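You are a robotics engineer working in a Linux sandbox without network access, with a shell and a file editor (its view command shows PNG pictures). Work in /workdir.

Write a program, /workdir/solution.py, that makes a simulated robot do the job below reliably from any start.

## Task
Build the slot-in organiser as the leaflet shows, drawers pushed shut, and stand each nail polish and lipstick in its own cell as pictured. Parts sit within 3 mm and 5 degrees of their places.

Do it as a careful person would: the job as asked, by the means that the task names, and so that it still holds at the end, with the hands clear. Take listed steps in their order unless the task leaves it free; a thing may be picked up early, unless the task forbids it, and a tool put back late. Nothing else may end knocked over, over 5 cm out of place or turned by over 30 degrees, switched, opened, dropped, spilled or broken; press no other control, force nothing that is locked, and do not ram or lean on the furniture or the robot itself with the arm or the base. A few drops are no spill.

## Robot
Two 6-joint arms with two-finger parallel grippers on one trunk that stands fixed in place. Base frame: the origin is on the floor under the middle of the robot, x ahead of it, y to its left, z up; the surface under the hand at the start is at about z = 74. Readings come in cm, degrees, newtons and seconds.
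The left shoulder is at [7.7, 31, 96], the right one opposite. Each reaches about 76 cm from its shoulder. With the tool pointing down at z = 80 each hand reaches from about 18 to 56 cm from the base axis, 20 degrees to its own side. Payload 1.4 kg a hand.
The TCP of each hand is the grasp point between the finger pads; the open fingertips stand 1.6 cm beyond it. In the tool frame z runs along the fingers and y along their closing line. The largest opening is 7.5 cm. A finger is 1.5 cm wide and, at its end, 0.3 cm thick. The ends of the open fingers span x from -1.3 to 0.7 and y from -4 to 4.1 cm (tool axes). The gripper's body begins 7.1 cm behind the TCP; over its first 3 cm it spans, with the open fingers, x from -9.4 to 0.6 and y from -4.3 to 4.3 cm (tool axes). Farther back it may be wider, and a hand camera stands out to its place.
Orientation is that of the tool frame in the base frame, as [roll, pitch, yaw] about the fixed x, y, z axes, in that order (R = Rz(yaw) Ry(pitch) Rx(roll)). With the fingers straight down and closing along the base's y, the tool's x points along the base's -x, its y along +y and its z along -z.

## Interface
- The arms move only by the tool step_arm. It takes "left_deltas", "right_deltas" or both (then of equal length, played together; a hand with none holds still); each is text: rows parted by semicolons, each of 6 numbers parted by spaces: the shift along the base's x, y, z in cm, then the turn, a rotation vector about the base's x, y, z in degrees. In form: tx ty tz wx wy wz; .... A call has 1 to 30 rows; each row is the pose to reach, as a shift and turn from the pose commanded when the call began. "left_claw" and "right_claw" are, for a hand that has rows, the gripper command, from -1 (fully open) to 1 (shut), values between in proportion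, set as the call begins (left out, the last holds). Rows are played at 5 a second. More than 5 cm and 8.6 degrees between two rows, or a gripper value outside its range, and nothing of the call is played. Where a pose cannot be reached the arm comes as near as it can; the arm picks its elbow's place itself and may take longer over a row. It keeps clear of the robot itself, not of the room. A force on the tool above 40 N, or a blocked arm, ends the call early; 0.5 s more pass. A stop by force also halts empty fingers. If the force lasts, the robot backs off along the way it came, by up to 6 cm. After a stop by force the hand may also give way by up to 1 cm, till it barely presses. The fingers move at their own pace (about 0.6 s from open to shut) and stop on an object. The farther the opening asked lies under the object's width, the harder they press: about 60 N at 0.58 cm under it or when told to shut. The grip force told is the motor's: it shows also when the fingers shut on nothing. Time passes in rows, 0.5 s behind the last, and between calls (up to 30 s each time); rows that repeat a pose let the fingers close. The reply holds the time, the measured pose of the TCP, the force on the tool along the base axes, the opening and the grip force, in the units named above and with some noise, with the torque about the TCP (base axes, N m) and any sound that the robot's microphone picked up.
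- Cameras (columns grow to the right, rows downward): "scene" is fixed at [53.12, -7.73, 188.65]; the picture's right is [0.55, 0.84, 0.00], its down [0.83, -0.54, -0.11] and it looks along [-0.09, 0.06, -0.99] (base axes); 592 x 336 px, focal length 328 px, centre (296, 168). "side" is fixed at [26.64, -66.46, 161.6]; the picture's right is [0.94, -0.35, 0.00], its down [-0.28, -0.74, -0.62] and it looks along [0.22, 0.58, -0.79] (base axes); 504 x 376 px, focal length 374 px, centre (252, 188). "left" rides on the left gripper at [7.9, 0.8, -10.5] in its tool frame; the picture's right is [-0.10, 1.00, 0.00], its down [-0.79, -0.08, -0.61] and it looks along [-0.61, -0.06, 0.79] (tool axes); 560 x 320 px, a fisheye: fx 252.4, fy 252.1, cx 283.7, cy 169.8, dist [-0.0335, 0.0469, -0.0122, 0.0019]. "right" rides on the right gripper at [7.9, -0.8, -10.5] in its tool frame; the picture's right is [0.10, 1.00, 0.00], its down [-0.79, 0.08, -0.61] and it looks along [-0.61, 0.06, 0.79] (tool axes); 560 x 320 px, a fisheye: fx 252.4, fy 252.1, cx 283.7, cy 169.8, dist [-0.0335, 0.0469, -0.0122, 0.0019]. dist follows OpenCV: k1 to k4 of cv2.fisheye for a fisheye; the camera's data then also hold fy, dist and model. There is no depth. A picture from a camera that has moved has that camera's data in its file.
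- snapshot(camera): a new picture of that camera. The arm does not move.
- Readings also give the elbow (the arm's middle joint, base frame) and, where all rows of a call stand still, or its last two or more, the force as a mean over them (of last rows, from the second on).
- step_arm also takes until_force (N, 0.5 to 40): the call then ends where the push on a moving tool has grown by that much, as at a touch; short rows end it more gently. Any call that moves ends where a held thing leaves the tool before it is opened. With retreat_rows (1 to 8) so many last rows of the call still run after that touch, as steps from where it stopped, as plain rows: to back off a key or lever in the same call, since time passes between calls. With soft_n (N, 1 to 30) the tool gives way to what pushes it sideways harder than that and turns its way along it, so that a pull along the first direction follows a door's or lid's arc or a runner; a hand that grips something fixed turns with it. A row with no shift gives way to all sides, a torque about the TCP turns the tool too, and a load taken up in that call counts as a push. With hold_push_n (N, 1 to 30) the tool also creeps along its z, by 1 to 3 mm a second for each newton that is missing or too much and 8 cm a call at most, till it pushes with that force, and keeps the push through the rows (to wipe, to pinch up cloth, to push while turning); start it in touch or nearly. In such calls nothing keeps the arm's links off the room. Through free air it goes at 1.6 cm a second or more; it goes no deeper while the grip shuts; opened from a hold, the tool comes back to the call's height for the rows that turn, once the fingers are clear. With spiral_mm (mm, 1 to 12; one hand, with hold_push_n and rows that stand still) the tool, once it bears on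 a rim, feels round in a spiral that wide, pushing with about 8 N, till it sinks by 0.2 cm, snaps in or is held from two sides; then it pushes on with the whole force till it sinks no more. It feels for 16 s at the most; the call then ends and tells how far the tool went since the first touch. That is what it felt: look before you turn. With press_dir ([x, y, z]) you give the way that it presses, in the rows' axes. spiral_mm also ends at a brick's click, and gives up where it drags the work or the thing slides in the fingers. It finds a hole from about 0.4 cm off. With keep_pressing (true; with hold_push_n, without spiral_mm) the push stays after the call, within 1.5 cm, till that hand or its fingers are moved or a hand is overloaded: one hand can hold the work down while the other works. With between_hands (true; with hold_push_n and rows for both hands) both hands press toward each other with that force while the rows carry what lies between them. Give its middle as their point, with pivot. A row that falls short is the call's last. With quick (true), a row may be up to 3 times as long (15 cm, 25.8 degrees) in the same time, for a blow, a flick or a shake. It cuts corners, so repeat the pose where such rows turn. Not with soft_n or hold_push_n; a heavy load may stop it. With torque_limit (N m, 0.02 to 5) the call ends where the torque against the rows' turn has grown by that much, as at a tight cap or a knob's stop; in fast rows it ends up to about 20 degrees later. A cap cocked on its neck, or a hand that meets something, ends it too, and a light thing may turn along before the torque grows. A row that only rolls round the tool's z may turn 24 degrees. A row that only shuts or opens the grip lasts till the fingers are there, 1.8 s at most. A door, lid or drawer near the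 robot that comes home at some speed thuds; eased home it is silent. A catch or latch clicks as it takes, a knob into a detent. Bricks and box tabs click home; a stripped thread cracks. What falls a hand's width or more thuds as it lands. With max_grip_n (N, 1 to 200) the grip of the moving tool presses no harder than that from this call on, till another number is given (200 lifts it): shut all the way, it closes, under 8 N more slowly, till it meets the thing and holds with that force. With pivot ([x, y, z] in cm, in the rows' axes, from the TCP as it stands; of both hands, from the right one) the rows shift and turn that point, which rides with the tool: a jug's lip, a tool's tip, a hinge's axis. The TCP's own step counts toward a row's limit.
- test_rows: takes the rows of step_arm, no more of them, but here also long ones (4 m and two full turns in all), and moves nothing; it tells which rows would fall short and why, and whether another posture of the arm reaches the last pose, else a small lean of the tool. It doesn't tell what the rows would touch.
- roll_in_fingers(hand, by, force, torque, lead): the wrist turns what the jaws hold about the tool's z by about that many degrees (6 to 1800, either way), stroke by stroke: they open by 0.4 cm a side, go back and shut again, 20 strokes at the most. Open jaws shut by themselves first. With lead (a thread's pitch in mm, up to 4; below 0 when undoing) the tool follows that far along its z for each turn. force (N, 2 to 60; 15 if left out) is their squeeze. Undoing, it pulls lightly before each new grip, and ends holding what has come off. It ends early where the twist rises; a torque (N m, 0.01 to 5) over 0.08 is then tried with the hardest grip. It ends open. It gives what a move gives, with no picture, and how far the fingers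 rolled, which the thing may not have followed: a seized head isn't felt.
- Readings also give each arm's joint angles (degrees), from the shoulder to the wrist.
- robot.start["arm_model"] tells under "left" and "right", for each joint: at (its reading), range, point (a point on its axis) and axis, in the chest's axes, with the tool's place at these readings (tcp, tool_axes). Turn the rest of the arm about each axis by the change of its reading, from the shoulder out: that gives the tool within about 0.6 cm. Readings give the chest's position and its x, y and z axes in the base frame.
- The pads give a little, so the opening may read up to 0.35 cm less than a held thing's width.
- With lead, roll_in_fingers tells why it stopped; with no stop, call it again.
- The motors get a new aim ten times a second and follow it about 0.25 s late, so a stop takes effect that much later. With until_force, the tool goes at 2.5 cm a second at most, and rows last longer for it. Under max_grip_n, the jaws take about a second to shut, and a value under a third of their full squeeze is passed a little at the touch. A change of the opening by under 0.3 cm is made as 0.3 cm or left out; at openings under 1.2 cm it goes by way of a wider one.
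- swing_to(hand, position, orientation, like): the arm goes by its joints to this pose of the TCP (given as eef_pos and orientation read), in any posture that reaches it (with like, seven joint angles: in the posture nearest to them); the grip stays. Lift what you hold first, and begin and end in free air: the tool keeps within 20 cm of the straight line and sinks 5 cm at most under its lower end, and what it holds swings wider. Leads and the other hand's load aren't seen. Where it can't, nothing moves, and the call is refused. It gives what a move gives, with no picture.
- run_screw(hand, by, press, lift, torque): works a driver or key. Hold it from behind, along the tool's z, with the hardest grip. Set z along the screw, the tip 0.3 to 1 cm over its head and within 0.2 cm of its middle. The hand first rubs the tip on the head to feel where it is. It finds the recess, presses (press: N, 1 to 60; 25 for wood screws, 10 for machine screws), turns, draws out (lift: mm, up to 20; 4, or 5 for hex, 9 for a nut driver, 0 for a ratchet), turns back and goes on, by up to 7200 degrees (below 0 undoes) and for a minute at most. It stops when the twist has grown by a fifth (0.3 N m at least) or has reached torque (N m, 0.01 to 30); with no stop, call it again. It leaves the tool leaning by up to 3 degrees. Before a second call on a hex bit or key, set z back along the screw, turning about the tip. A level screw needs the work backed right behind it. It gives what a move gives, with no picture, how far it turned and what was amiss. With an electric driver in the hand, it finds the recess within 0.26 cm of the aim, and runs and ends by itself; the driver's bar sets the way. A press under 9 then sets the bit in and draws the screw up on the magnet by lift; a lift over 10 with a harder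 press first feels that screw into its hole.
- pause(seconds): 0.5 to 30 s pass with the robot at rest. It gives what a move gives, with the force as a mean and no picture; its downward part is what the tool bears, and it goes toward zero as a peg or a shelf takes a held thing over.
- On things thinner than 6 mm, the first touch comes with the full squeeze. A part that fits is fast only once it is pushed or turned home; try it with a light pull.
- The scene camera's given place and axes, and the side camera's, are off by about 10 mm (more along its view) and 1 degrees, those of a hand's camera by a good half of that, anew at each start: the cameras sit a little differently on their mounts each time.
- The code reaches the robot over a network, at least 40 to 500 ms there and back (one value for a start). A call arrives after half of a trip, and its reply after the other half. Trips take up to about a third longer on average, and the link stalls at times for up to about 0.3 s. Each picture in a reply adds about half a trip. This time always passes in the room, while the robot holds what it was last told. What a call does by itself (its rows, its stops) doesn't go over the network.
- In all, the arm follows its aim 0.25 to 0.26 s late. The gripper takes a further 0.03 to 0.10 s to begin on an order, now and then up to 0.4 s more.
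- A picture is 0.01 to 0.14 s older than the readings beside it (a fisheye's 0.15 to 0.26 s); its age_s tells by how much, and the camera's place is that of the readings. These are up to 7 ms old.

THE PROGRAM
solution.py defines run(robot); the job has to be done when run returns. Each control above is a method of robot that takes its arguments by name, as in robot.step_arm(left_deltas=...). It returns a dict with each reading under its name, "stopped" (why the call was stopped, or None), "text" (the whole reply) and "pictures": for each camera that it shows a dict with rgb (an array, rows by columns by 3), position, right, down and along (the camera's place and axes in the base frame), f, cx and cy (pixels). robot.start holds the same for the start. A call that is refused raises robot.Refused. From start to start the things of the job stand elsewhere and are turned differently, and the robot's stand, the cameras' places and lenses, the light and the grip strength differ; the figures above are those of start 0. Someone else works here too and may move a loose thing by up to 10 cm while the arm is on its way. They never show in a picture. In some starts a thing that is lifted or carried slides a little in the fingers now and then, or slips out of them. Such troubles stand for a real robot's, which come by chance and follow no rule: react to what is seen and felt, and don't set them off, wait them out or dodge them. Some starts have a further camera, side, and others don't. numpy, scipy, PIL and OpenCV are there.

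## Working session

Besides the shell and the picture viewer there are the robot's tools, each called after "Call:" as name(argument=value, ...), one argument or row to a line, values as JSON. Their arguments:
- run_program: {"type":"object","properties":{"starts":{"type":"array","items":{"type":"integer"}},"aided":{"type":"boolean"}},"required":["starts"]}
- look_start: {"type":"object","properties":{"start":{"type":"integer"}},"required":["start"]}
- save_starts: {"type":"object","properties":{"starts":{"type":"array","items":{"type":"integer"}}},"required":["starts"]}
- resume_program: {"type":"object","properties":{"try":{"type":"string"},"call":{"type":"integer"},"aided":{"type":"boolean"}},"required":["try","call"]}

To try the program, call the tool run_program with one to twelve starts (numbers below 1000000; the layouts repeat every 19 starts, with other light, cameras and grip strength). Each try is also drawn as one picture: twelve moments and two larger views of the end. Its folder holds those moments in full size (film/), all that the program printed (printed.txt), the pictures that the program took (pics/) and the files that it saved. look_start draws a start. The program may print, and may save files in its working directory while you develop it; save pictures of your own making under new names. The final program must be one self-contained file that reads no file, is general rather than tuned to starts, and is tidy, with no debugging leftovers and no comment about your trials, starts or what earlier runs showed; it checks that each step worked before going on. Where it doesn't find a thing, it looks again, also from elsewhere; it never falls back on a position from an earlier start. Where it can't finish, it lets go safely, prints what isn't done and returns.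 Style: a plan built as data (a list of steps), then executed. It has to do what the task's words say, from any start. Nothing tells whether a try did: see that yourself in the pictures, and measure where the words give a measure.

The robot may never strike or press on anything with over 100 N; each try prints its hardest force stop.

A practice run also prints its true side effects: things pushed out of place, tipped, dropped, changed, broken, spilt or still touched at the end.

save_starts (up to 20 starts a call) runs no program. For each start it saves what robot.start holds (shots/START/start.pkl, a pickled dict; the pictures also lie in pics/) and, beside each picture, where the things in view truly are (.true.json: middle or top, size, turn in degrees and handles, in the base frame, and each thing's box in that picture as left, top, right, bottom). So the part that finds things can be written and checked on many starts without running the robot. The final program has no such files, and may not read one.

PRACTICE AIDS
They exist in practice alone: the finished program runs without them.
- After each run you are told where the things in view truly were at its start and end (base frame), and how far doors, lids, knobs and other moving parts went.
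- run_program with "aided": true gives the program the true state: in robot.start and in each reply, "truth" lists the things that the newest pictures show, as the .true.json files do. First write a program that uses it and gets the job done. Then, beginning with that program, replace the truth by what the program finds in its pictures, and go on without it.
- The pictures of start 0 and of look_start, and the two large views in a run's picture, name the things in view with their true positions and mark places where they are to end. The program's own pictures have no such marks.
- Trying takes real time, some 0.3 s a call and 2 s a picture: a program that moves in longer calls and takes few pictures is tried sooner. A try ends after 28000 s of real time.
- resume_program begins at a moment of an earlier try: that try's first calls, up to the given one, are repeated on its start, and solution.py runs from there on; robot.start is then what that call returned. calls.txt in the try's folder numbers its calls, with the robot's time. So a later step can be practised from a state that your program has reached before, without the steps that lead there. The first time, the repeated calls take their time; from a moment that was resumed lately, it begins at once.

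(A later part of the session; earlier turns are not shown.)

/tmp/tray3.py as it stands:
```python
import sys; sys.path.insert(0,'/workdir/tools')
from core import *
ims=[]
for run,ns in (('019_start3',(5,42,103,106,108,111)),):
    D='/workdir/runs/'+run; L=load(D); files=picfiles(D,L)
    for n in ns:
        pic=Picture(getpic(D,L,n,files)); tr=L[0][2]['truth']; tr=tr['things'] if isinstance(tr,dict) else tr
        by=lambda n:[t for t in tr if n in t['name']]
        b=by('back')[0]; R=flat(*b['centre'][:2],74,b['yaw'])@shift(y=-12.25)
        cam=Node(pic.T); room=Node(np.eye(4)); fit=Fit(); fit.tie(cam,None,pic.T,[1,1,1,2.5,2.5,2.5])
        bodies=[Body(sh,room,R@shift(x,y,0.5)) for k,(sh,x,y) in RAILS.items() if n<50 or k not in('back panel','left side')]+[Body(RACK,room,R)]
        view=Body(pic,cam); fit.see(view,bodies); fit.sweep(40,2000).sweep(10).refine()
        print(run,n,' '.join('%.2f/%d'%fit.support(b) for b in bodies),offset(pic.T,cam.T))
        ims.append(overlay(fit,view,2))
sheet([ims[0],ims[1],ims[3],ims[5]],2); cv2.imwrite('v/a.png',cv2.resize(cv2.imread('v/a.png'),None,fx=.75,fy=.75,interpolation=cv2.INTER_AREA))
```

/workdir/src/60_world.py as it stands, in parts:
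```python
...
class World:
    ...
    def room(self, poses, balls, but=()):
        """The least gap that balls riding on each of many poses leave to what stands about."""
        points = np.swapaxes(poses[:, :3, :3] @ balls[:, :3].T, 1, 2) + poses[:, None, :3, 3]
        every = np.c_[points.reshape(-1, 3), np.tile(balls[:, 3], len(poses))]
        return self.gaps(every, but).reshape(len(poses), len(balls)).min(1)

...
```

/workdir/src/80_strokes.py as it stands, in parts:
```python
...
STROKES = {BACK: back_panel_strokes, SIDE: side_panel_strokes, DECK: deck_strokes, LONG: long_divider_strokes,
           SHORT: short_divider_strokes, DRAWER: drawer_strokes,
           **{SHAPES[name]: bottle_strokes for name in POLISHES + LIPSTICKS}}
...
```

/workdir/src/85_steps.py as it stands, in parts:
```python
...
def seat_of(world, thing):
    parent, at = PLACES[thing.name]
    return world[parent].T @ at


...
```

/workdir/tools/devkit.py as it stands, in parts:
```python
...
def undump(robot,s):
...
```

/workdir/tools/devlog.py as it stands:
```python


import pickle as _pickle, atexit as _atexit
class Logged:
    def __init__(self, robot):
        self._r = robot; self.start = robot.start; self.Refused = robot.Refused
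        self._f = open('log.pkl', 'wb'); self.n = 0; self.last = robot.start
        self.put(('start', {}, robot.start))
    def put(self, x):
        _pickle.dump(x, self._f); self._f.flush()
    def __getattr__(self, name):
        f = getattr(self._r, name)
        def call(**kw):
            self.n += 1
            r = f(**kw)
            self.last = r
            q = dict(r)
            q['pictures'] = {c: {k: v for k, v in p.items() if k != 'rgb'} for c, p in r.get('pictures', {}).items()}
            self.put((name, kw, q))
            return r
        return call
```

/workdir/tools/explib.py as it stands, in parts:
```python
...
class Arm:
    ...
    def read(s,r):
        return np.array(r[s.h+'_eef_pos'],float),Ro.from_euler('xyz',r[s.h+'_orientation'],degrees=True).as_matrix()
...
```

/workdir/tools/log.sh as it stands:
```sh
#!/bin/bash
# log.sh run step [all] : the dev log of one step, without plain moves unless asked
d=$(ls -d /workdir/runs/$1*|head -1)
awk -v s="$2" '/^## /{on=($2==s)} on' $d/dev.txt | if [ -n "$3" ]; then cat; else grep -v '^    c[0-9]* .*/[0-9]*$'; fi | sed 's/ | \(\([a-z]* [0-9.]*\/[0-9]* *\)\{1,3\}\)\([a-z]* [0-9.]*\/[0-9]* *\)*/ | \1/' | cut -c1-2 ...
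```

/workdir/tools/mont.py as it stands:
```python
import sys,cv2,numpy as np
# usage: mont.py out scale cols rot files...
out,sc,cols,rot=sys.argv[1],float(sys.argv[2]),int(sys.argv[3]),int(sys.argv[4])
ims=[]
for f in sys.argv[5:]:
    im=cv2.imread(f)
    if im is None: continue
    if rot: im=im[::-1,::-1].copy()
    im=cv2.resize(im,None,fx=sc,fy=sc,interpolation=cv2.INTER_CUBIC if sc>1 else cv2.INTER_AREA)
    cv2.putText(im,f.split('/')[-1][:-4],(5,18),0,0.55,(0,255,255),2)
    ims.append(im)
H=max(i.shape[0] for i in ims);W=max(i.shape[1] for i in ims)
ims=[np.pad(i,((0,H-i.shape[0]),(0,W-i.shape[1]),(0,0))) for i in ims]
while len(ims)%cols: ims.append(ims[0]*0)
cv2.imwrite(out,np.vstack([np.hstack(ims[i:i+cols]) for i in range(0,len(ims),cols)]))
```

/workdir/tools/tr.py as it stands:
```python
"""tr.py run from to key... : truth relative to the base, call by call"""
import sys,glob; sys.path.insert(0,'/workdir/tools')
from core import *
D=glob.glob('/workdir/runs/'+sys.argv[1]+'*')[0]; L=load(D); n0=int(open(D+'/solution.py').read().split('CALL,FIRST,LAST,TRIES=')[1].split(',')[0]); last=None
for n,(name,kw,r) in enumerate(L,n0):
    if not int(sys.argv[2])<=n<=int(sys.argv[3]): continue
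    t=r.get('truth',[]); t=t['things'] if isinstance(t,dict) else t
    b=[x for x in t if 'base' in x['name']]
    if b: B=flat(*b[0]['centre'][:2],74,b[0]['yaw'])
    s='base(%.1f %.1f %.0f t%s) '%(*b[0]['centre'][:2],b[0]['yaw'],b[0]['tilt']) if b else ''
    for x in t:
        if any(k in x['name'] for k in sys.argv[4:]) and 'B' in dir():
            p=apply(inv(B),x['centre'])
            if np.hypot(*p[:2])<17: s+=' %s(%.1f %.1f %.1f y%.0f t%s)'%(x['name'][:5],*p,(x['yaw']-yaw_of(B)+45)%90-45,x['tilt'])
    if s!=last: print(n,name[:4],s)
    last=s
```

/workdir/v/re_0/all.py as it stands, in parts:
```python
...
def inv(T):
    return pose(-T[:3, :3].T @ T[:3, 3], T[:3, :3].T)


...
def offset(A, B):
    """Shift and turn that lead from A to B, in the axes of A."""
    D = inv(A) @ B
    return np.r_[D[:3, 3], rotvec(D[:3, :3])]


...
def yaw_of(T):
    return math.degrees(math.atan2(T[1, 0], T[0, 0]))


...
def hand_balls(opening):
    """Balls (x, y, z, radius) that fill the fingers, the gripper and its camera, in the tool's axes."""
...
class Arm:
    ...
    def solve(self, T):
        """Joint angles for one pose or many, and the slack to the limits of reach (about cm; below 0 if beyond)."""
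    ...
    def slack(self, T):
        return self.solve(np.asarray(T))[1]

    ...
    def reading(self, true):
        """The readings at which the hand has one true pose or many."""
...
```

View /workdir/v/a.png

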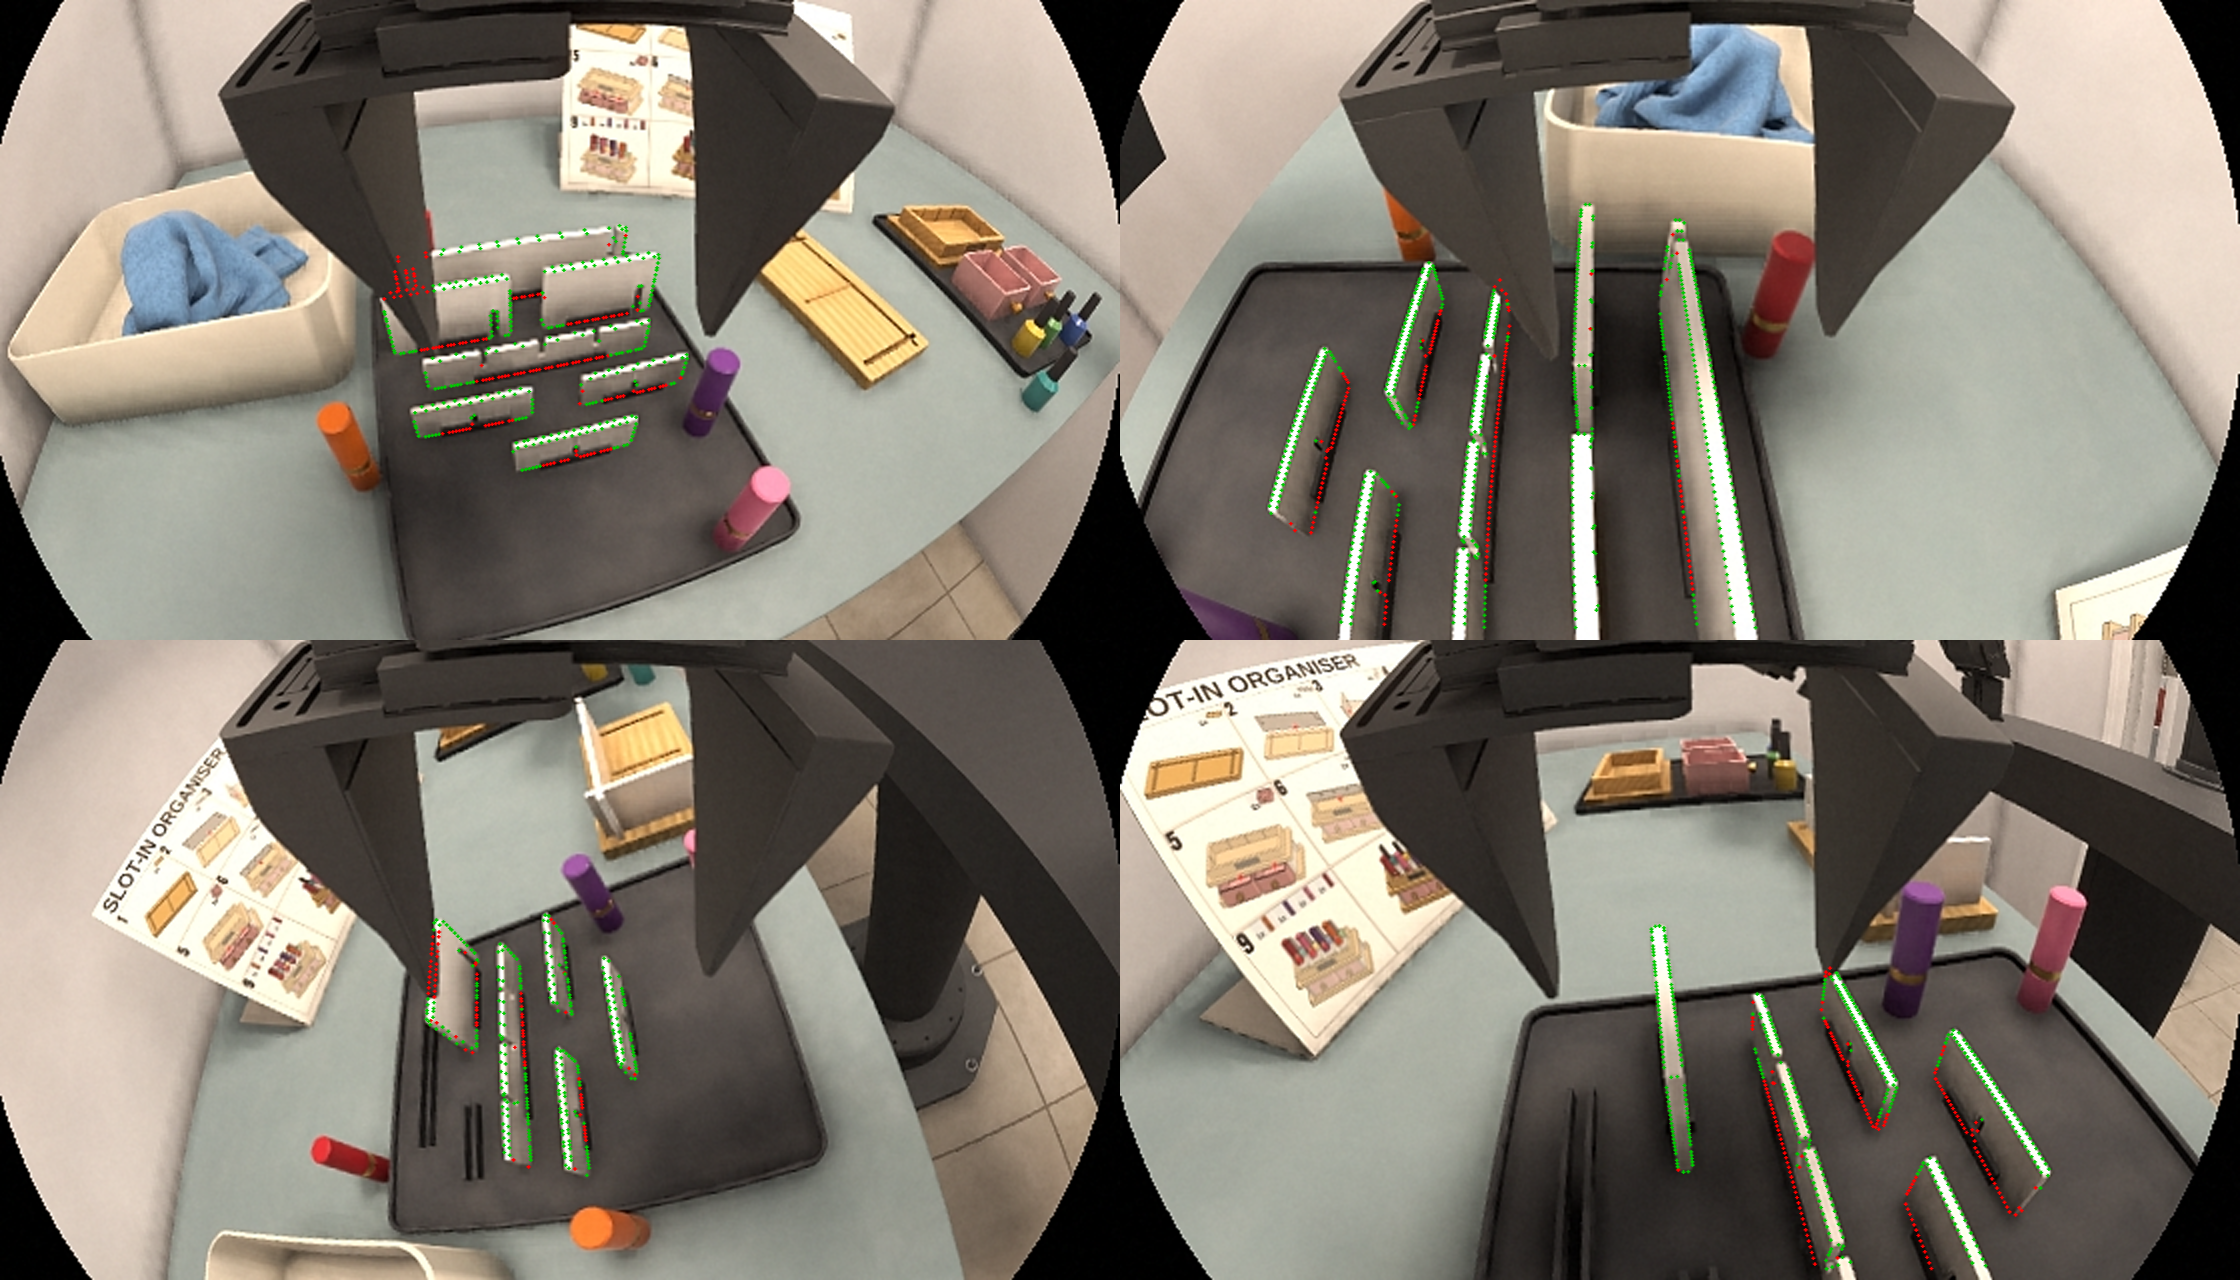

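```bash
cd /workdir && sed -i 's/sweep(40,2000)/sweep(40,2100)/' /tmp/tray3.py && python3 /tmp/tray3.py; tools/log.sh 019_start0 7 | tail -22;  tools/log.sh 019_start0 8 all | cut -c1-170; tools/log.sh 019_start0 9 all | cut -c1-170 | head -30
```

```text
019_start3 5 0.57/24 0.80/31 0.96/21 1.00/16 1.00/16 0.88/11 0.98/20 0.85/54 [ 0.44  -0.439  0.228 -1.68   0.8    1.87 ]
019_start3 42 0.99/106 0.93/45 0.99/43 0.94/86 0.98/46 0.96/46 0.94/47 0.65/58 [ 1.094 -0.255  0.323 -0.376 -1.815 -0.468]
019_start3 103 0.87/37 0.97/69 0.98/33 0.94/46 0.90/47 0.90/52 [0.491 0.131 0.498 1.252 0.545 2.852]
019_start3 106 0.59/32 0.96/27 0.96/24 0.86/14 0.95/21 0.81/75 [ 0.499  0.368 -0.09   0.692  1.43   2.312]
019_start3 108 0.96/60 0.93/72 0.91/35 0.85/49 0.89/51 0.90/56 [0.482 0.135 0.407 1.254 0.823 2.785]
019_start3 111 0.89/46 0.90/102 0.92/50 0.87/56 0.89/56 0.84/56 [0.473 0.104 0.355 1.23  0.834 2.726]
## 7 fit_in deck 0
  L152 0.3s r[0.04 0.39 0.53 -2.0 -0.6 -0.5] | dec 0.97/275 tra 0.62/55 firdra 0.55/161 
     truth dec err[-0.36 0.13 0.01] yaw -90.6/-90 tilt 0.1/0
  L155 0.2s r[0.01 0.14 0.06 -0.2 0.1 -0.1] | dec 0.92/302 tra 0.63/50 secdra 0.95/51 
     truth dec err[-0.44 0.12 0.01] yaw -90.6/-90 tilt 0.1/0
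  L164 0.4s r[0.25 -0.45 0.09 -0.2 1.1 -1.1] l[-0.79 0.11 0.42 0.3 -0.6 0.3] | dec 0.85/383 bas 0.91/84 bacpan 0.24/8 grip[-0.18 -0.02 0.02 -0.6 -0.1 0.2]
     truth dec err[-0.37 0.32 -0.08] yaw -86.4/-86 tilt 4.5/5 bas err[-0.41 0.16 -0.03] yaw -88.1/-88 tilt 0.3/0
  L167 0.4s r[0.10 -0.08 0.03 0.0 0.1 0.0] l[-0.02 0.01 -0.04 0.0 0.1 -0.0] | dec 0.85/377 bas 0.95/88 bacpan 0.18/7 grip[-0.00 -0.00 0.00 -0.0 0.0 0.0]
     truth dec err[-0.33 0.28 -0.04] yaw -88.2/-88 tilt 5.6/6 bas err[-0.42 0.15 -0.03] yaw -88.2/-88 tilt 0.3/0
  L170 0.4s r[0.03 0.00 -0.02 0.0 -0.0 0.0] l[-0.00 0.01 -0.02 0.0 0.0 -0.0] | dec 0.86/377 bas 0.94/89 bacpan 0.14/6 grip[0.00 -0.00 0.00 -0.0 0.0 0.0]
     truth dec err[-0.33 0.27 -0.05] yaw -88.1/-88 tilt 5.7/6 bas err[-0.41 0.15 -0.04] yaw -88.2/-88 tilt 0.3/0
   stroke spot [0.10 -0.47 0.29] want [0.30 -0.50 0.45] rot [4.1 4.3 0.0] want [4.0 4.0 0.0]
   stroke spot [-0.44 -0.45 0.00] want [-0.25 -0.50 0.30] rot [4.0 4.8 -0.0] want [4.0 4.0 0.0]
   stroke spot [-0.00 -0.47 0.00] want [0.00 -0.50 0.15] rot [4.1 0.3 0.1] want [4.0 0.0 0.0]
   stroke spot [0.12 0.19 0.02] want [0.00 0.10 0.10] rot [4.3 0.0 0.2] want [4.0 0.0 0.0]
   stroke spot [0.03 0.08 -0.07] want [0.00 0.00 0.00] rot [-0.1 0.3 0.3] want [0.0 0.0 0.0]
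   stroke spot [-0.08 -0.28 -0.22] want [0.00 0.00 0.00] rot [-0.7 0.2 0.4] want [0.0 0.0 0.0]
  L178 0.4s r[0.01 -0.10 -0.10 0.2 -0.1 0.1] l[0.02 -0.01 -0.02 0.0 0.0 0.0] | dec 0.88/373 bas 0.75/91 lefsid 0.25/4 grip[-0.00 0.00 0.00 -0.0 -0.0 0.0]
     truth dec err[-0.35 0.28 -0.04] yaw -88.0/-88 tilt 0.9/0 bas err[-0.43 0.16 -0.04] yaw -88.2/-88 tilt 0.3/0
== 8 call 181 cpu 29
## 8 fit_in first drawer 0
    c182 t372 r n22 at[45.0 -42.0 85.4] off[0.02 -0.14 0.00 -0.3 0.2 0.1] F[0 0 0] w1.98/0
  L183 0.3s r[-1.14 -0.20 -0.13 0.9 -1.1 0.8] | firdra 0.89/186 tra 0.79/88 grepol 0.68/63 
     truth firdra err[-0.35 0.27 -0.06] yaw -90.6/-90 tilt 0.0/0
    c184 t373 r n2 at[45.0 -42.0 85.2] off[-0.01 -0.12 -0.20 -0.3 0.2 0.2] F[1 1 0] w2.36/0
    c185 t376 r n10 at[44.6 -43.1 81.2] off[-0.01 -0.11 -0.09 0.2 -0.1 0.3] F[-0 0 -0] w2.36/0
  L186 0.3s r[-0.08 0.00 -0.02 -0.1 -0.2 0.0] | firdra 0.95/194 tra 0.79/86 grepol 0.70/23 
     truth firdra err[-0.35 0.26 -0.04] yaw -90.7/-90 tilt 0.0/0
    c187 t378 r n8 at[44.5 -43.1 79.3] off[0.06 -0.01 0.06 0.3 -0.0 0.3] F[0 0 1] w2.36/0
    c188 t380 r n4 at[44.6 -43.1 79.7] off[0.16 -0.08 0.47 -0.1 -0.6 0.2] F[-1 0 6] w0.23/60
    c189 t382 r n9 at[44.7 -43.2 81.4] off[0.02 -0.08 -0.09 -0.1 0.1 0.2] F[0 0 -2] w0.23/60
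    c190 t387 l n15 at[20.9 42.5 102.9] off[-0.09 0.00 -0.20 -0.4 -0.0 0.0] F[0 0 -0] w7.45/0
    c191 t394 r n30 at[23.6 3.4 83.9] off[0.34 0.39 2.76 1.0 -2.8 -0.0] F[-5 -2 10] w0.30/61
    c192 t394 r n1 at[23.6 3.4 83.9] off[0.34 0.39 2.75 1.0 -2.9 -0.0] F[-6 0 10] w0.30/60
    c193 t399 l n20 at[19.6 22.8 95.0] off[0.15 0.01 0.07 -0.0 -0.4 -0.1] F[1 0 0] w7.45/0
  L195 0.4s r[0.48 -0.91 0.03 1.4 2.1 -0.6] l[-0.04 -0.03 -0.29 -0.2 -0.3 0.5] | firdra 0.53/232 bas 0.62/83 bacpan 0.25/4 grip[-0.23 0.10 0.39 2.3 4.7 1.2]
     truth firdra err[-0.67 0.32 0.13] yaw -85.9/-87 tilt 12.9/17 bas err[-0.61 0.37 -0.04] yaw -89.0/-88 tilt 0.4/0
    c196 t402 r n9 at[23.0 3.8 82.7] off[0.81 -0.15 2.45 -0.7 -4.3 -0.7] F[-4 -3 9] w0.46/60
  L198 0.4s r[0.09 -0.08 -0.01 0.1 0.0 -0.1] l[0.03 0.03 -0.03 0.0 0.0 0.0] | firdra 0.49/227 bas 0.58/83 bacpan 0.51/3 grip[-0.08 0.10 1.22 2.2 2.8 1.2]
     truth firdra err[-0.88 0.31 0.54] yaw -87.7/-89 tilt 12.4/24 bas err[-0.63 0.38 -0.04] yaw -89.0/-88 tilt 0.4/0
    c199 t404 r n4 at[22.8 4.0 81.8] off[0.70 0.02 1.60 -0.4 -4.7 -1.4] F[-3 -1 10] w0.61/60
  L201 0.4s r[0.04 0.00 0.02 -0.1 0.0 0.0] l[0.01 0.01 -0.02 0.0 -0.0 -0.0] | firdra 0.37/232 bas 0.50/82 bacpan 0.41/3 grip[-0.06 0.10 1.56 2.2 3.2 0.8]
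     truth firdra err[-0.94 0.27 0.59] yaw -88.8/-90 tilt 13.0/29 bas err[-0.63 0.40 -0.03] yaw -89.0/-88 tilt 0.3/0
    c202 t406 r n4 at[22.6 4.1 81.7] off[0.56 0.04 1.48 -0.4 -4.9 -1.3] F[-2 -2 10] w0.61/60
  L204 0.4s r[0.04 -0.03 0.02 -0.0 0.0 0.1] l[0.02 0.01 -0.01 0.0 -0.0 0.0] | firdra 0.26/222 bas 0.49/75 bacpan 0.56/3 grip[-0.48 -0.10 -0.13 0.6 0.2 -0.8]
     truth firdra err[-0.83 0.78 -1.09] yaw -91.0/-90 tilt 11.3/29 bas err[-0.64 0.42 -0.03] yaw -89.1/-88 tilt 0.3/0
    c205 t408 r n6 at[22.9 4.1 81.3] off[-0.50 -0.13 1.32 -1.0 -4.1 -0.9] F[-5 -3 10] w0.68/60
   stroke spot [0.24 -9.14 1.54] want [0.00 -8.97 -0.06] rot [10.2 -1.0 -0.7] want [6.0 0.0 0.0]
    c206 t410 r n6 at[22.4 4.0 78.5] off[-1.02 -0.24 -1.02 -1.1 -0.9 -0.3] F[-2 1 2] w0.23/60 heard: thud
   stroke spot [0.32 -9.84 -0.93] want [0.00 -8.90 -0.05] rot [7.0 -1.1 -0.2] want [6.0 0.0 0.0]
    c207 t412 r n6 at[23.4 4.0 79.3] off[-0.89 -0.18 -1.08 -0.7 -0.4 0.3] F[-1 -1 0] w0.23/60
   stroke spot [0.18 -9.43 -1.07] want [0.00 -8.60 -0.05] rot [0.5 -0.7 0.3] want [0.0 0.0 0.0]
    c208 t416 r n19 at[24.0 4.2 79.4] off[-1.42 -0.08 -0.91 -0.4 0.7 -0.1] F[-2 -0 1] w0.23/60
   stroke spot [0.10 -8.85 -1.05] want [0.00 -7.40 -0.05] rot [-0.6 -0.4 -0.1] want [0.0 0.0 0.0]
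    c209 t420 r n15 at[27.9 4.4 79.6] off[-1.84 0.10 -0.79 -0.2 1.7 -0.4] F[-2 0 2] w0.23/60
   stroke spot [-0.04 -5.15 -1.02] want [0.00 -3.20 0.00] rot [-1.6 -0.2 -0.5] want [0.0 0.0 0.0]
  L211 0.4s r[-0.04 0.08 0.08 0.0 0.1 -0.1] l[-0.01 0.01 0.04 -0.0 -0.1 -0.1] | firdra 0.90/97 bas 0.06/89 bacpan 0.00/3 grip[-0.21 -0.02 -0.22 0.1 1.2 0.2]
     truth firdra err[-0.48 0.19 0.21] yaw -89.5/-89 tilt 1.9/2 bas err[-4.49 0.88 -0.03] yaw -89.9/-100 tilt 0.3/0
    c212 t422 r n3 at[27.4 4.6 79.4] off[-0.51 0.25 -0.17 0.6 -0.8 -0.1] F[2 1 2] w0.23/60
    c213 t426 r n15 at[22.6 4.6 79.1] off[-0.01 0.08 -0.32 -0.2 -2.4 0.2] F[1 2 3] w0.23/60
FAILED the base is not where it was
== f8_0 call 213 cpu 33
## 8 fit_in first drawer 1
    c214 t430 l n20 at[42.0 7.0 93.4] off[-0.11 -0.02 -0.11 0.1 0.2 -0.0] F[0 -0 0] w7.45/0
  find base 0.91 [42.8 -1.6 74.0] yaw -100 tilt 0
  L215 0.2s l[0.17 -0.22 0.02 0.3 0.3 -0.2] | bas 0.20/69 dec 0.13/202 bacpan 0.00/4
     truth bas err[-3.78 -0.41 -0.02] yaw -92.0/-100 tilt 0.3/0 dec err[-3.75 -0.47 0.07] yaw -92.0/-100 tilt 0.5/0
  L215 0.2s l[0.22 0.00 -0.23 0.9 1.0 -0.2] | bas 0.47/67 dec 0.64/230 bacpan 0.00/4
     truth bas err[0.07 -0.98 -0.00] yaw -100.1/-100 tilt 0.0/0 dec err[0.07 -1.05 0.09] yaw -100.1/-100 tilt 0.1/0
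    c216 t438 l n29 at[21.0 42.7 103.1] off[0.04 0.12 -0.00 0.3 -0.1 -0.1] F[1 0 0] w7.45/0
    c217 t440 r n5 at[27.0 5.1 80.7] off[-0.49 0.11 -0.53 0.0 -0.0 0.0] F[0 -0 -1] w0.23/60
    c218 t445 l n23 at[37.3 22.5 96.4] off[-0.05 -0.01 -0.15 0.3 0.3 -0.2] F[-1 -0 1] w7.45/0
  L220 0.4s r[-0.20 0.07 0.23 -0.2 -0.3 -0.5] l[0.34 0.41 0.99 0.7 1.1 1.2] | firdra 0.77/227 bas 0.65/80 bacpan 1.00/7 grip[0.04 0.00 -0.00 -0.3 -0.5 0.1]
     truth firdra err[-0.52 0.43 0.10] yaw -99.6/-100 tilt 5.7/6 bas err[-0.55 0.08 -0.00] yaw -99.8/-100 tilt 0.2/0
    c221 t447 r n6 at[26.2 5.9 80.1] off[-0.58 0.11 -0.54 0.2 0.3 0.2] F[0 -0 -0] w0.23/60
  L223 0.4s r[0.42 -0.07 0.00 -0.1 -0.1 0.0] l[-0.12 -0.02 -0.03 -0.0 0.0 0.2] | firdra 0.81/228 bas 0.67/89 bacpan 1.00/7 grip[0.00 -0.02 0.01 -0.2 0.0 0.1]
     truth firdra err[-0.65 0.18 0.13] yaw -99.6/-100 tilt 5.4/6 bas err[-0.60 0.17 0.00] yaw -99.9/-100 tilt 0.2/0
    c224 t449 r n5 at[26.4 6.2 80.3] off[-0.34 -0.09 -0.32 0.1 0.1 0.3] F[0 -1 -0] w0.23/60
  L226 0.4s r[0.04 -0.01 0.02 -0.0 -0.1 -0.1] l[-0.01 0.01 -0.01 0.0 0.0 0.0] | firdra 0.63/228 bas 0.67/86 bacpan 1.00/7 grip[0.00 -0.01 0.00 -0.1 -0.0 0.0]
     truth firdra err[-0.67 0.13 0.13] yaw -99.6/-100 tilt 5.7/6 bas err[-0.61 0.18 0.00] yaw -99.9/-100 tilt 0.2/0
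    c227 t451 r n4 at[26.6 6.4 80.5] off[-0.15 0.03 -0.19 0.2 0.3 0.2] F[-0 -1 -0] w0.23/60
  L229 0.4s r[-0.01 0.05 0.01 -0.0 -0.1 -0.1] l[0.00 -0.01 0.01 0.0 0.0 0.0] | firdra 0.82/228 bas 0.65/85 bacpan 0.99/7 grip[0.00 0.00 -0.00 0.1 -0.0 -0.0]
     truth firdra err[-0.64 0.13 0.06] yaw -99.7/-100 tilt 5.7/6 bas err[-0.59 0.15 -0.00] yaw -99.9/-100 tilt 0.2/0
    c230 t454 r n6 at[28.1 6.2 80.4] off[-0.02 0.11 -0.03 -0.1 0.3 0.3] F[2 4 -2] w0.23/60
   stroke spot [-0.11 -9.03 -0.11] want [0.00 -8.97 -0.06] rot [5.8 -0.2 0.3] want [6.0 0.0 0.0]
    c231 t456 r n6 at[28.3 6.1 80.0] off[0.06 0.04 0.11 0.2 0.3 0.2] F[0 0 0] w0.23/60
   stroke spot [-0.09 -8.87 0.01] want [0.00 -8.90 -0.05] rot [5.7 0.1 0.2] want [6.0 0.0 0.0]
    c232 t457 r n6 at[29.2 5.9 80.7] off[0.18 -0.04 -0.10 -0.2 -0.4 0.0] F[-2 -2 0] w0.23/60
   stroke spot [0.01 -8.38 -0.09] want [0.00 -8.60 -0.05] rot [0.4 -0.1 0.1] want [0.0 0.0 0.0]
    c233 t462 r n19 at[30.6 5.6 80.8] off[0.36 -0.18 -0.00 -0.2 -0.3 -0.1] F[-1 -0 -0] w0.23/60
   stroke spot [0.13 -6.99 -0.00] want [0.00 -7.40 -0.05] rot [0.4 -0.1 -0.1] want [0.0 0.0 0.0]
    c234 t465 r n15 at[34.8 5.0 80.8] off[0.34 -0.06 0.03 -0.1 -0.5 -0.1] F[0 2 1] w0.23/60
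   stroke spot [0.01 -2.82 0.10] want [0.00 -3.20 0.00] rot [0.5 -0.0 -0.1] want [0.0 0.0 0.0]
  L236 0.4s r[-0.16 0.06 -0.04 -0.4 -0.5 -0.3] l[-0.01 0.00 0.01 -0.0 0.0 0.0] | firdra 0.90/54 bas 0.64/45 bacpan 0.99/7 grip[-0.00 -0.02 0.03 -0.0 0.1 0.1]
     truth firdra err[-0.62 0.20 0.08] yaw -99.7/-100 tilt 0.3/1 bas err[-0.61 0.14 -0.00] yaw -100.3/-100 tilt 0.3/0
    c237 t467 r n3 at[34.7 4.9 80.8] off[-0.05 -0.03 -0.01 -0.2 0.1 0.0] F[-0 -0 -1] w0.23/60
    c238 t468 r n2 at[34.8 4.9 80.8] off[-0.02 0.01 -0.02 -0.1 0.1 0.0] F[-0 -0 0] w1.52/0
    c239 t471 r n9 at[34.8 4.9 84.6] off[0.09 -0.07 -0.20 -0.2 0.1 0.0] F[-1 -1 -0] w1.52/0
== 9 call 239 cpu 37
## 9 push_shut first drawer 0
    c240 t476 l n22 at[20.9 42.7 103.0] off[-0.04 0.12 -0.04 0.1 -0.0 0.1] F[0 -0 0] w7.45/0
    c241 t479 r n12 at[29.0 6.1 83.1] off[-0.00 0.14 0.05 0.2 0.1 0.0] F[0 -0 0] w1.52/0
  L242 0.2s r[0.24 -0.07 0.11 0.4 1.4 -0.5] | bas 0.75/26 firdra 0.96/72 dec 0.85/270 
     truth bas err[-0.59 0.12 -0.00] yaw -99.9/-100 tilt 0.2/0 firdra err[-0.53 0.08 -0.01] yaw -100.0/-100 tilt 0.2/0
    c243 t481 r n4 at[29.0 6.0 83.0] off[0.01 0.05 -0.12 -0.1 0.2 0.0] F[0 -1 0] w0.00/45
    c244 t483 r n10 at[30.7 5.9 79.2] off[0.04 0.05 0.08 -0.2 -0.1 -0.1] F[1 1 0] w0.00/45
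  L245 0.2s r[-0.11 0.06 -0.01 0.1 0.2 -0.0] | bas 0.66/28 firdra 0.96/90 dec 0.83/259 
     truth bas err[-0.54 0.09 0.00] yaw -100.0/-100 tilt 0.2/0 firdra err[-0.44 0.11 0.01] yaw -100.1/-100 tilt 0.2/0
    c246 t488 r n21 at[34.7 4.8 79.2] off[-0.13 -0.08 0.03 -0.4 -0.1 -0.2] F[-1 -1 0] w0.00/45
    c247 t491 r n9 at[32.2 5.3 80.1] off[0.01 -0.05 -0.11 -0.2 0.1 -0.1] F[1 1 -0] w0.00/45
  L248 0.2s r[0.03 -0.01 0.08 0.0 0.1 0.1] | bas 0.67/79 dec 0.86/304 lefsid 0.28/19 
     truth bas err[-0.63 0.19 0.01] yaw -99.8/-100 tilt 0.2/0 firdra err[-0.66 0.18 0.01] yaw -99.8/-100 tilt 0.2/0
FAILED the first drawer is not where it was
== f9_0 call 248 cpu 38
## 9 push_shut first drawer 1
    c249 t494 r n12 at[34.3 -6.8 93.5] off[0.05 0.01 -0.14 -0.2 -0.0 0.0] F[0 0 0] w0.00/45
    c250 t496 r n2 at[34.3 -6.8 93.6] off[-0.00 -0.00 -0.09 0.0 0.1 -0.2] F[-0 -1 0] w7.49/0
  find base 0.80 [41.0 -3.2 74.0] yaw -103 tilt 0
  L251 0.2s r[-0.09 0.03 -0.27 0.3 -1.4 -0.0] | bas 0.64/49 dec 0.80/255
     truth bas err[-0.58 -0.22 0.01] yaw -100.0/-100 tilt 0.2/0 dec err[-0.55 -0.26 0.06] yaw -100.1/-100 tilt 0.6/0
  L251 0.2s r[0.15 -0.10 -0.26 0.4 -1.5 0.4] | bas 0.66/49 dec 0.81/254
     truth bas err[-0.55 -0.52 -0.00] yaw -100.4/-100 tilt 0.1/0 dec err[-0.54 -0.56 0.05] yaw -100.5/-100 tilt 0.5/0
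    c252 t500 r n12 at[32.1 5.1 83.0] off[-0.03 0.08 0.05 0.3 -0.0 0.4] F[0 0 1] w7.49/0
  L253 0.2s r[0.05 0.11 0.15 -0.5 1.0 -0.8] | bas 0.76/83 dec 0.86/287 lefsid 0.31/13 
     truth bas err[-0.59 0.08 0.02] yaw -99.6/-100 tilt 0.2/0 firdra err[-0.63 0.06 0.01] yaw -99.6/-100 tilt 0.2/0
FAILED the first drawer is not where it was
== f9_1 call 253 cpu 40
## 9 push_shut first drawer 2
    c254 t504 r n13 at[34.5 -7.0 93.6] off[0.13 0.02 0.01 0.1 0.1 0.1] F[0 1 0] w7.49/0
```

```bash
cd /workdir && python3 tools/mont.py v/a.png 0.55 2 0 runs/019_start0/L0245.jpg runs/019_start0/L0248.jpg runs/019_start0/L0251.jpg runs/019_start0/L0253.jpg; python3 tools/tr.py 019_start0 244 248 drawer deck
```

```text
244 step base(41.9 -1.6 -100 t0)  small(-4.5 -4.3 3.8 y0 t0) top d(-0.1 -0.0 7.9 y0 t0)
246 step base(41.9 -1.6 -100 t0)  small(-4.4 -1.5 3.8 y0 t0) top d(-0.1 -0.0 7.9 y0 t0)
```

View /workdir/v/a.png

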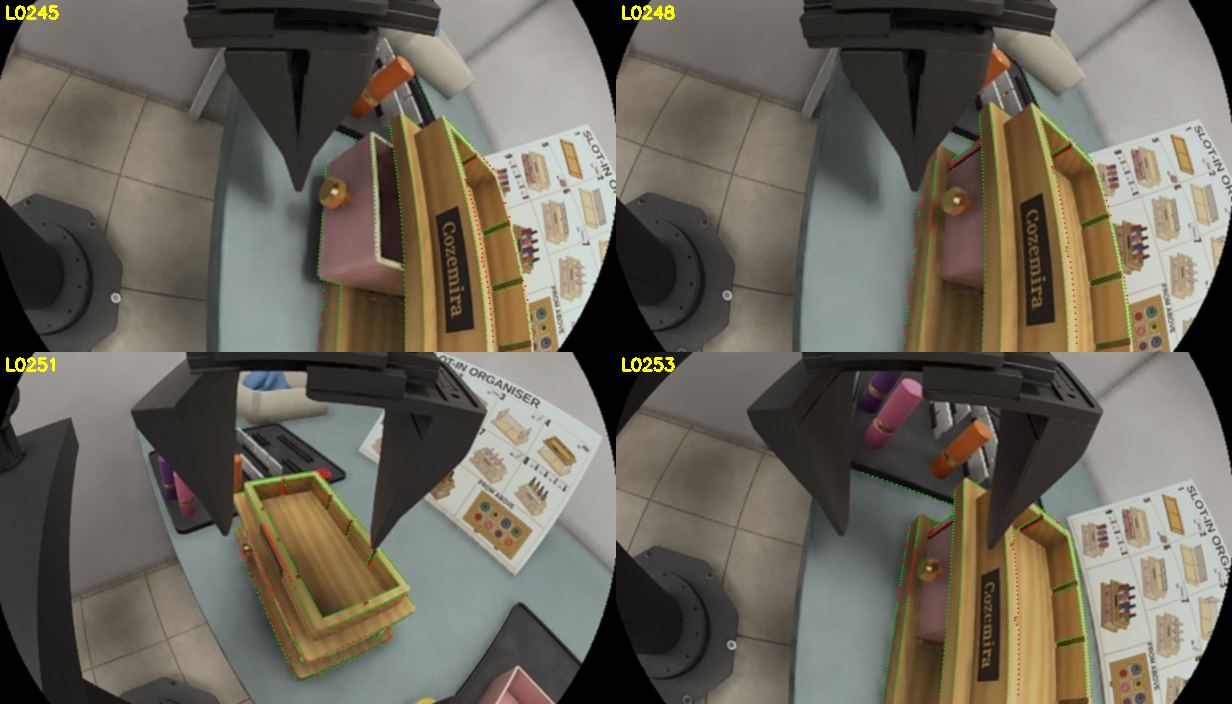

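```bash
cd /workdir && cat > tools/st.py <<'E'
"""helpers to load a dumped state"""
import sys,os,glob
sys.path.insert(0,'/workdir/tools'); os.makedirs('/tmp/st',exist_ok=True); os.chdir('/tmp/st')
for _f in sorted(glob.glob('/workdir/src/*.py'))+['/workdir/tools/devlog.py','/workdir/tools/devkit.py']: exec(compile(open(_f).read(),_f,'exec'))
class Rb: n=0
def state(run,tag): return undump(Rb(),open(glob.glob('/workdir/runs/'+run+'*')[0]+'/state_%s.txt'%tag).read().split('\n')[1])
E
python3 - <<'E'
import sys; sys.path.insert(0,'/workdir/tools')
from st import *
w=state('019_start3','f6_1'); t=w['right side']; arm=t.on; print(arm.name,w.site[:2,3],yaw_of(w.site),offset(np.eye(4),inv(t.at)))
seat=seat_of(w,t)
for e,fc in ((1,1),(1,-1)):
    st=STROKES[t.shape](e,fc); P=np.array([seat@s.at@inv(t.at) for s in st])
    print(arm.slack(arm.reading(P)), w.room(P,hand_balls(1.8),[t])); print(arm.solve(arm.reading(P))[0][[0,4,-1]])
E
```

```text
left [34.07 -5.8 ] -90.92279662924633 [ -2.87   0.     5.41   0.   159.85   0.  ]
[ 2.29  2.5   2.94  0.29 -1.33 -0.69  1.45  1.77  1.9   1.9 ] [5.   5.   5.   5.   3.86 4.92 4.83 3.68 2.98 2.98]
[[ 58.46  55.37  48.06  62.82 101.41  57.75]
 [ 56.77  76.47  13.76  84.99  97.53  55.93]
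 [ 60.67  64.75  44.92  62.1  104.87  59.02]]
[-2.47 -2.28 -2.62  0.29 -1.33 -0.69  1.45  1.77  1.9   1.9 ] [5.   5.   5.   5.   3.86 4.92 4.83 3.68 2.98 2.98]
[[ 60.85  73.54  13.76  89.55 107.82  58.54]
 [ 56.77  76.47  13.76  84.99  97.53  55.93]
 [ 60.67  64.75  44.92  62.1  104.87  59.02]]
```

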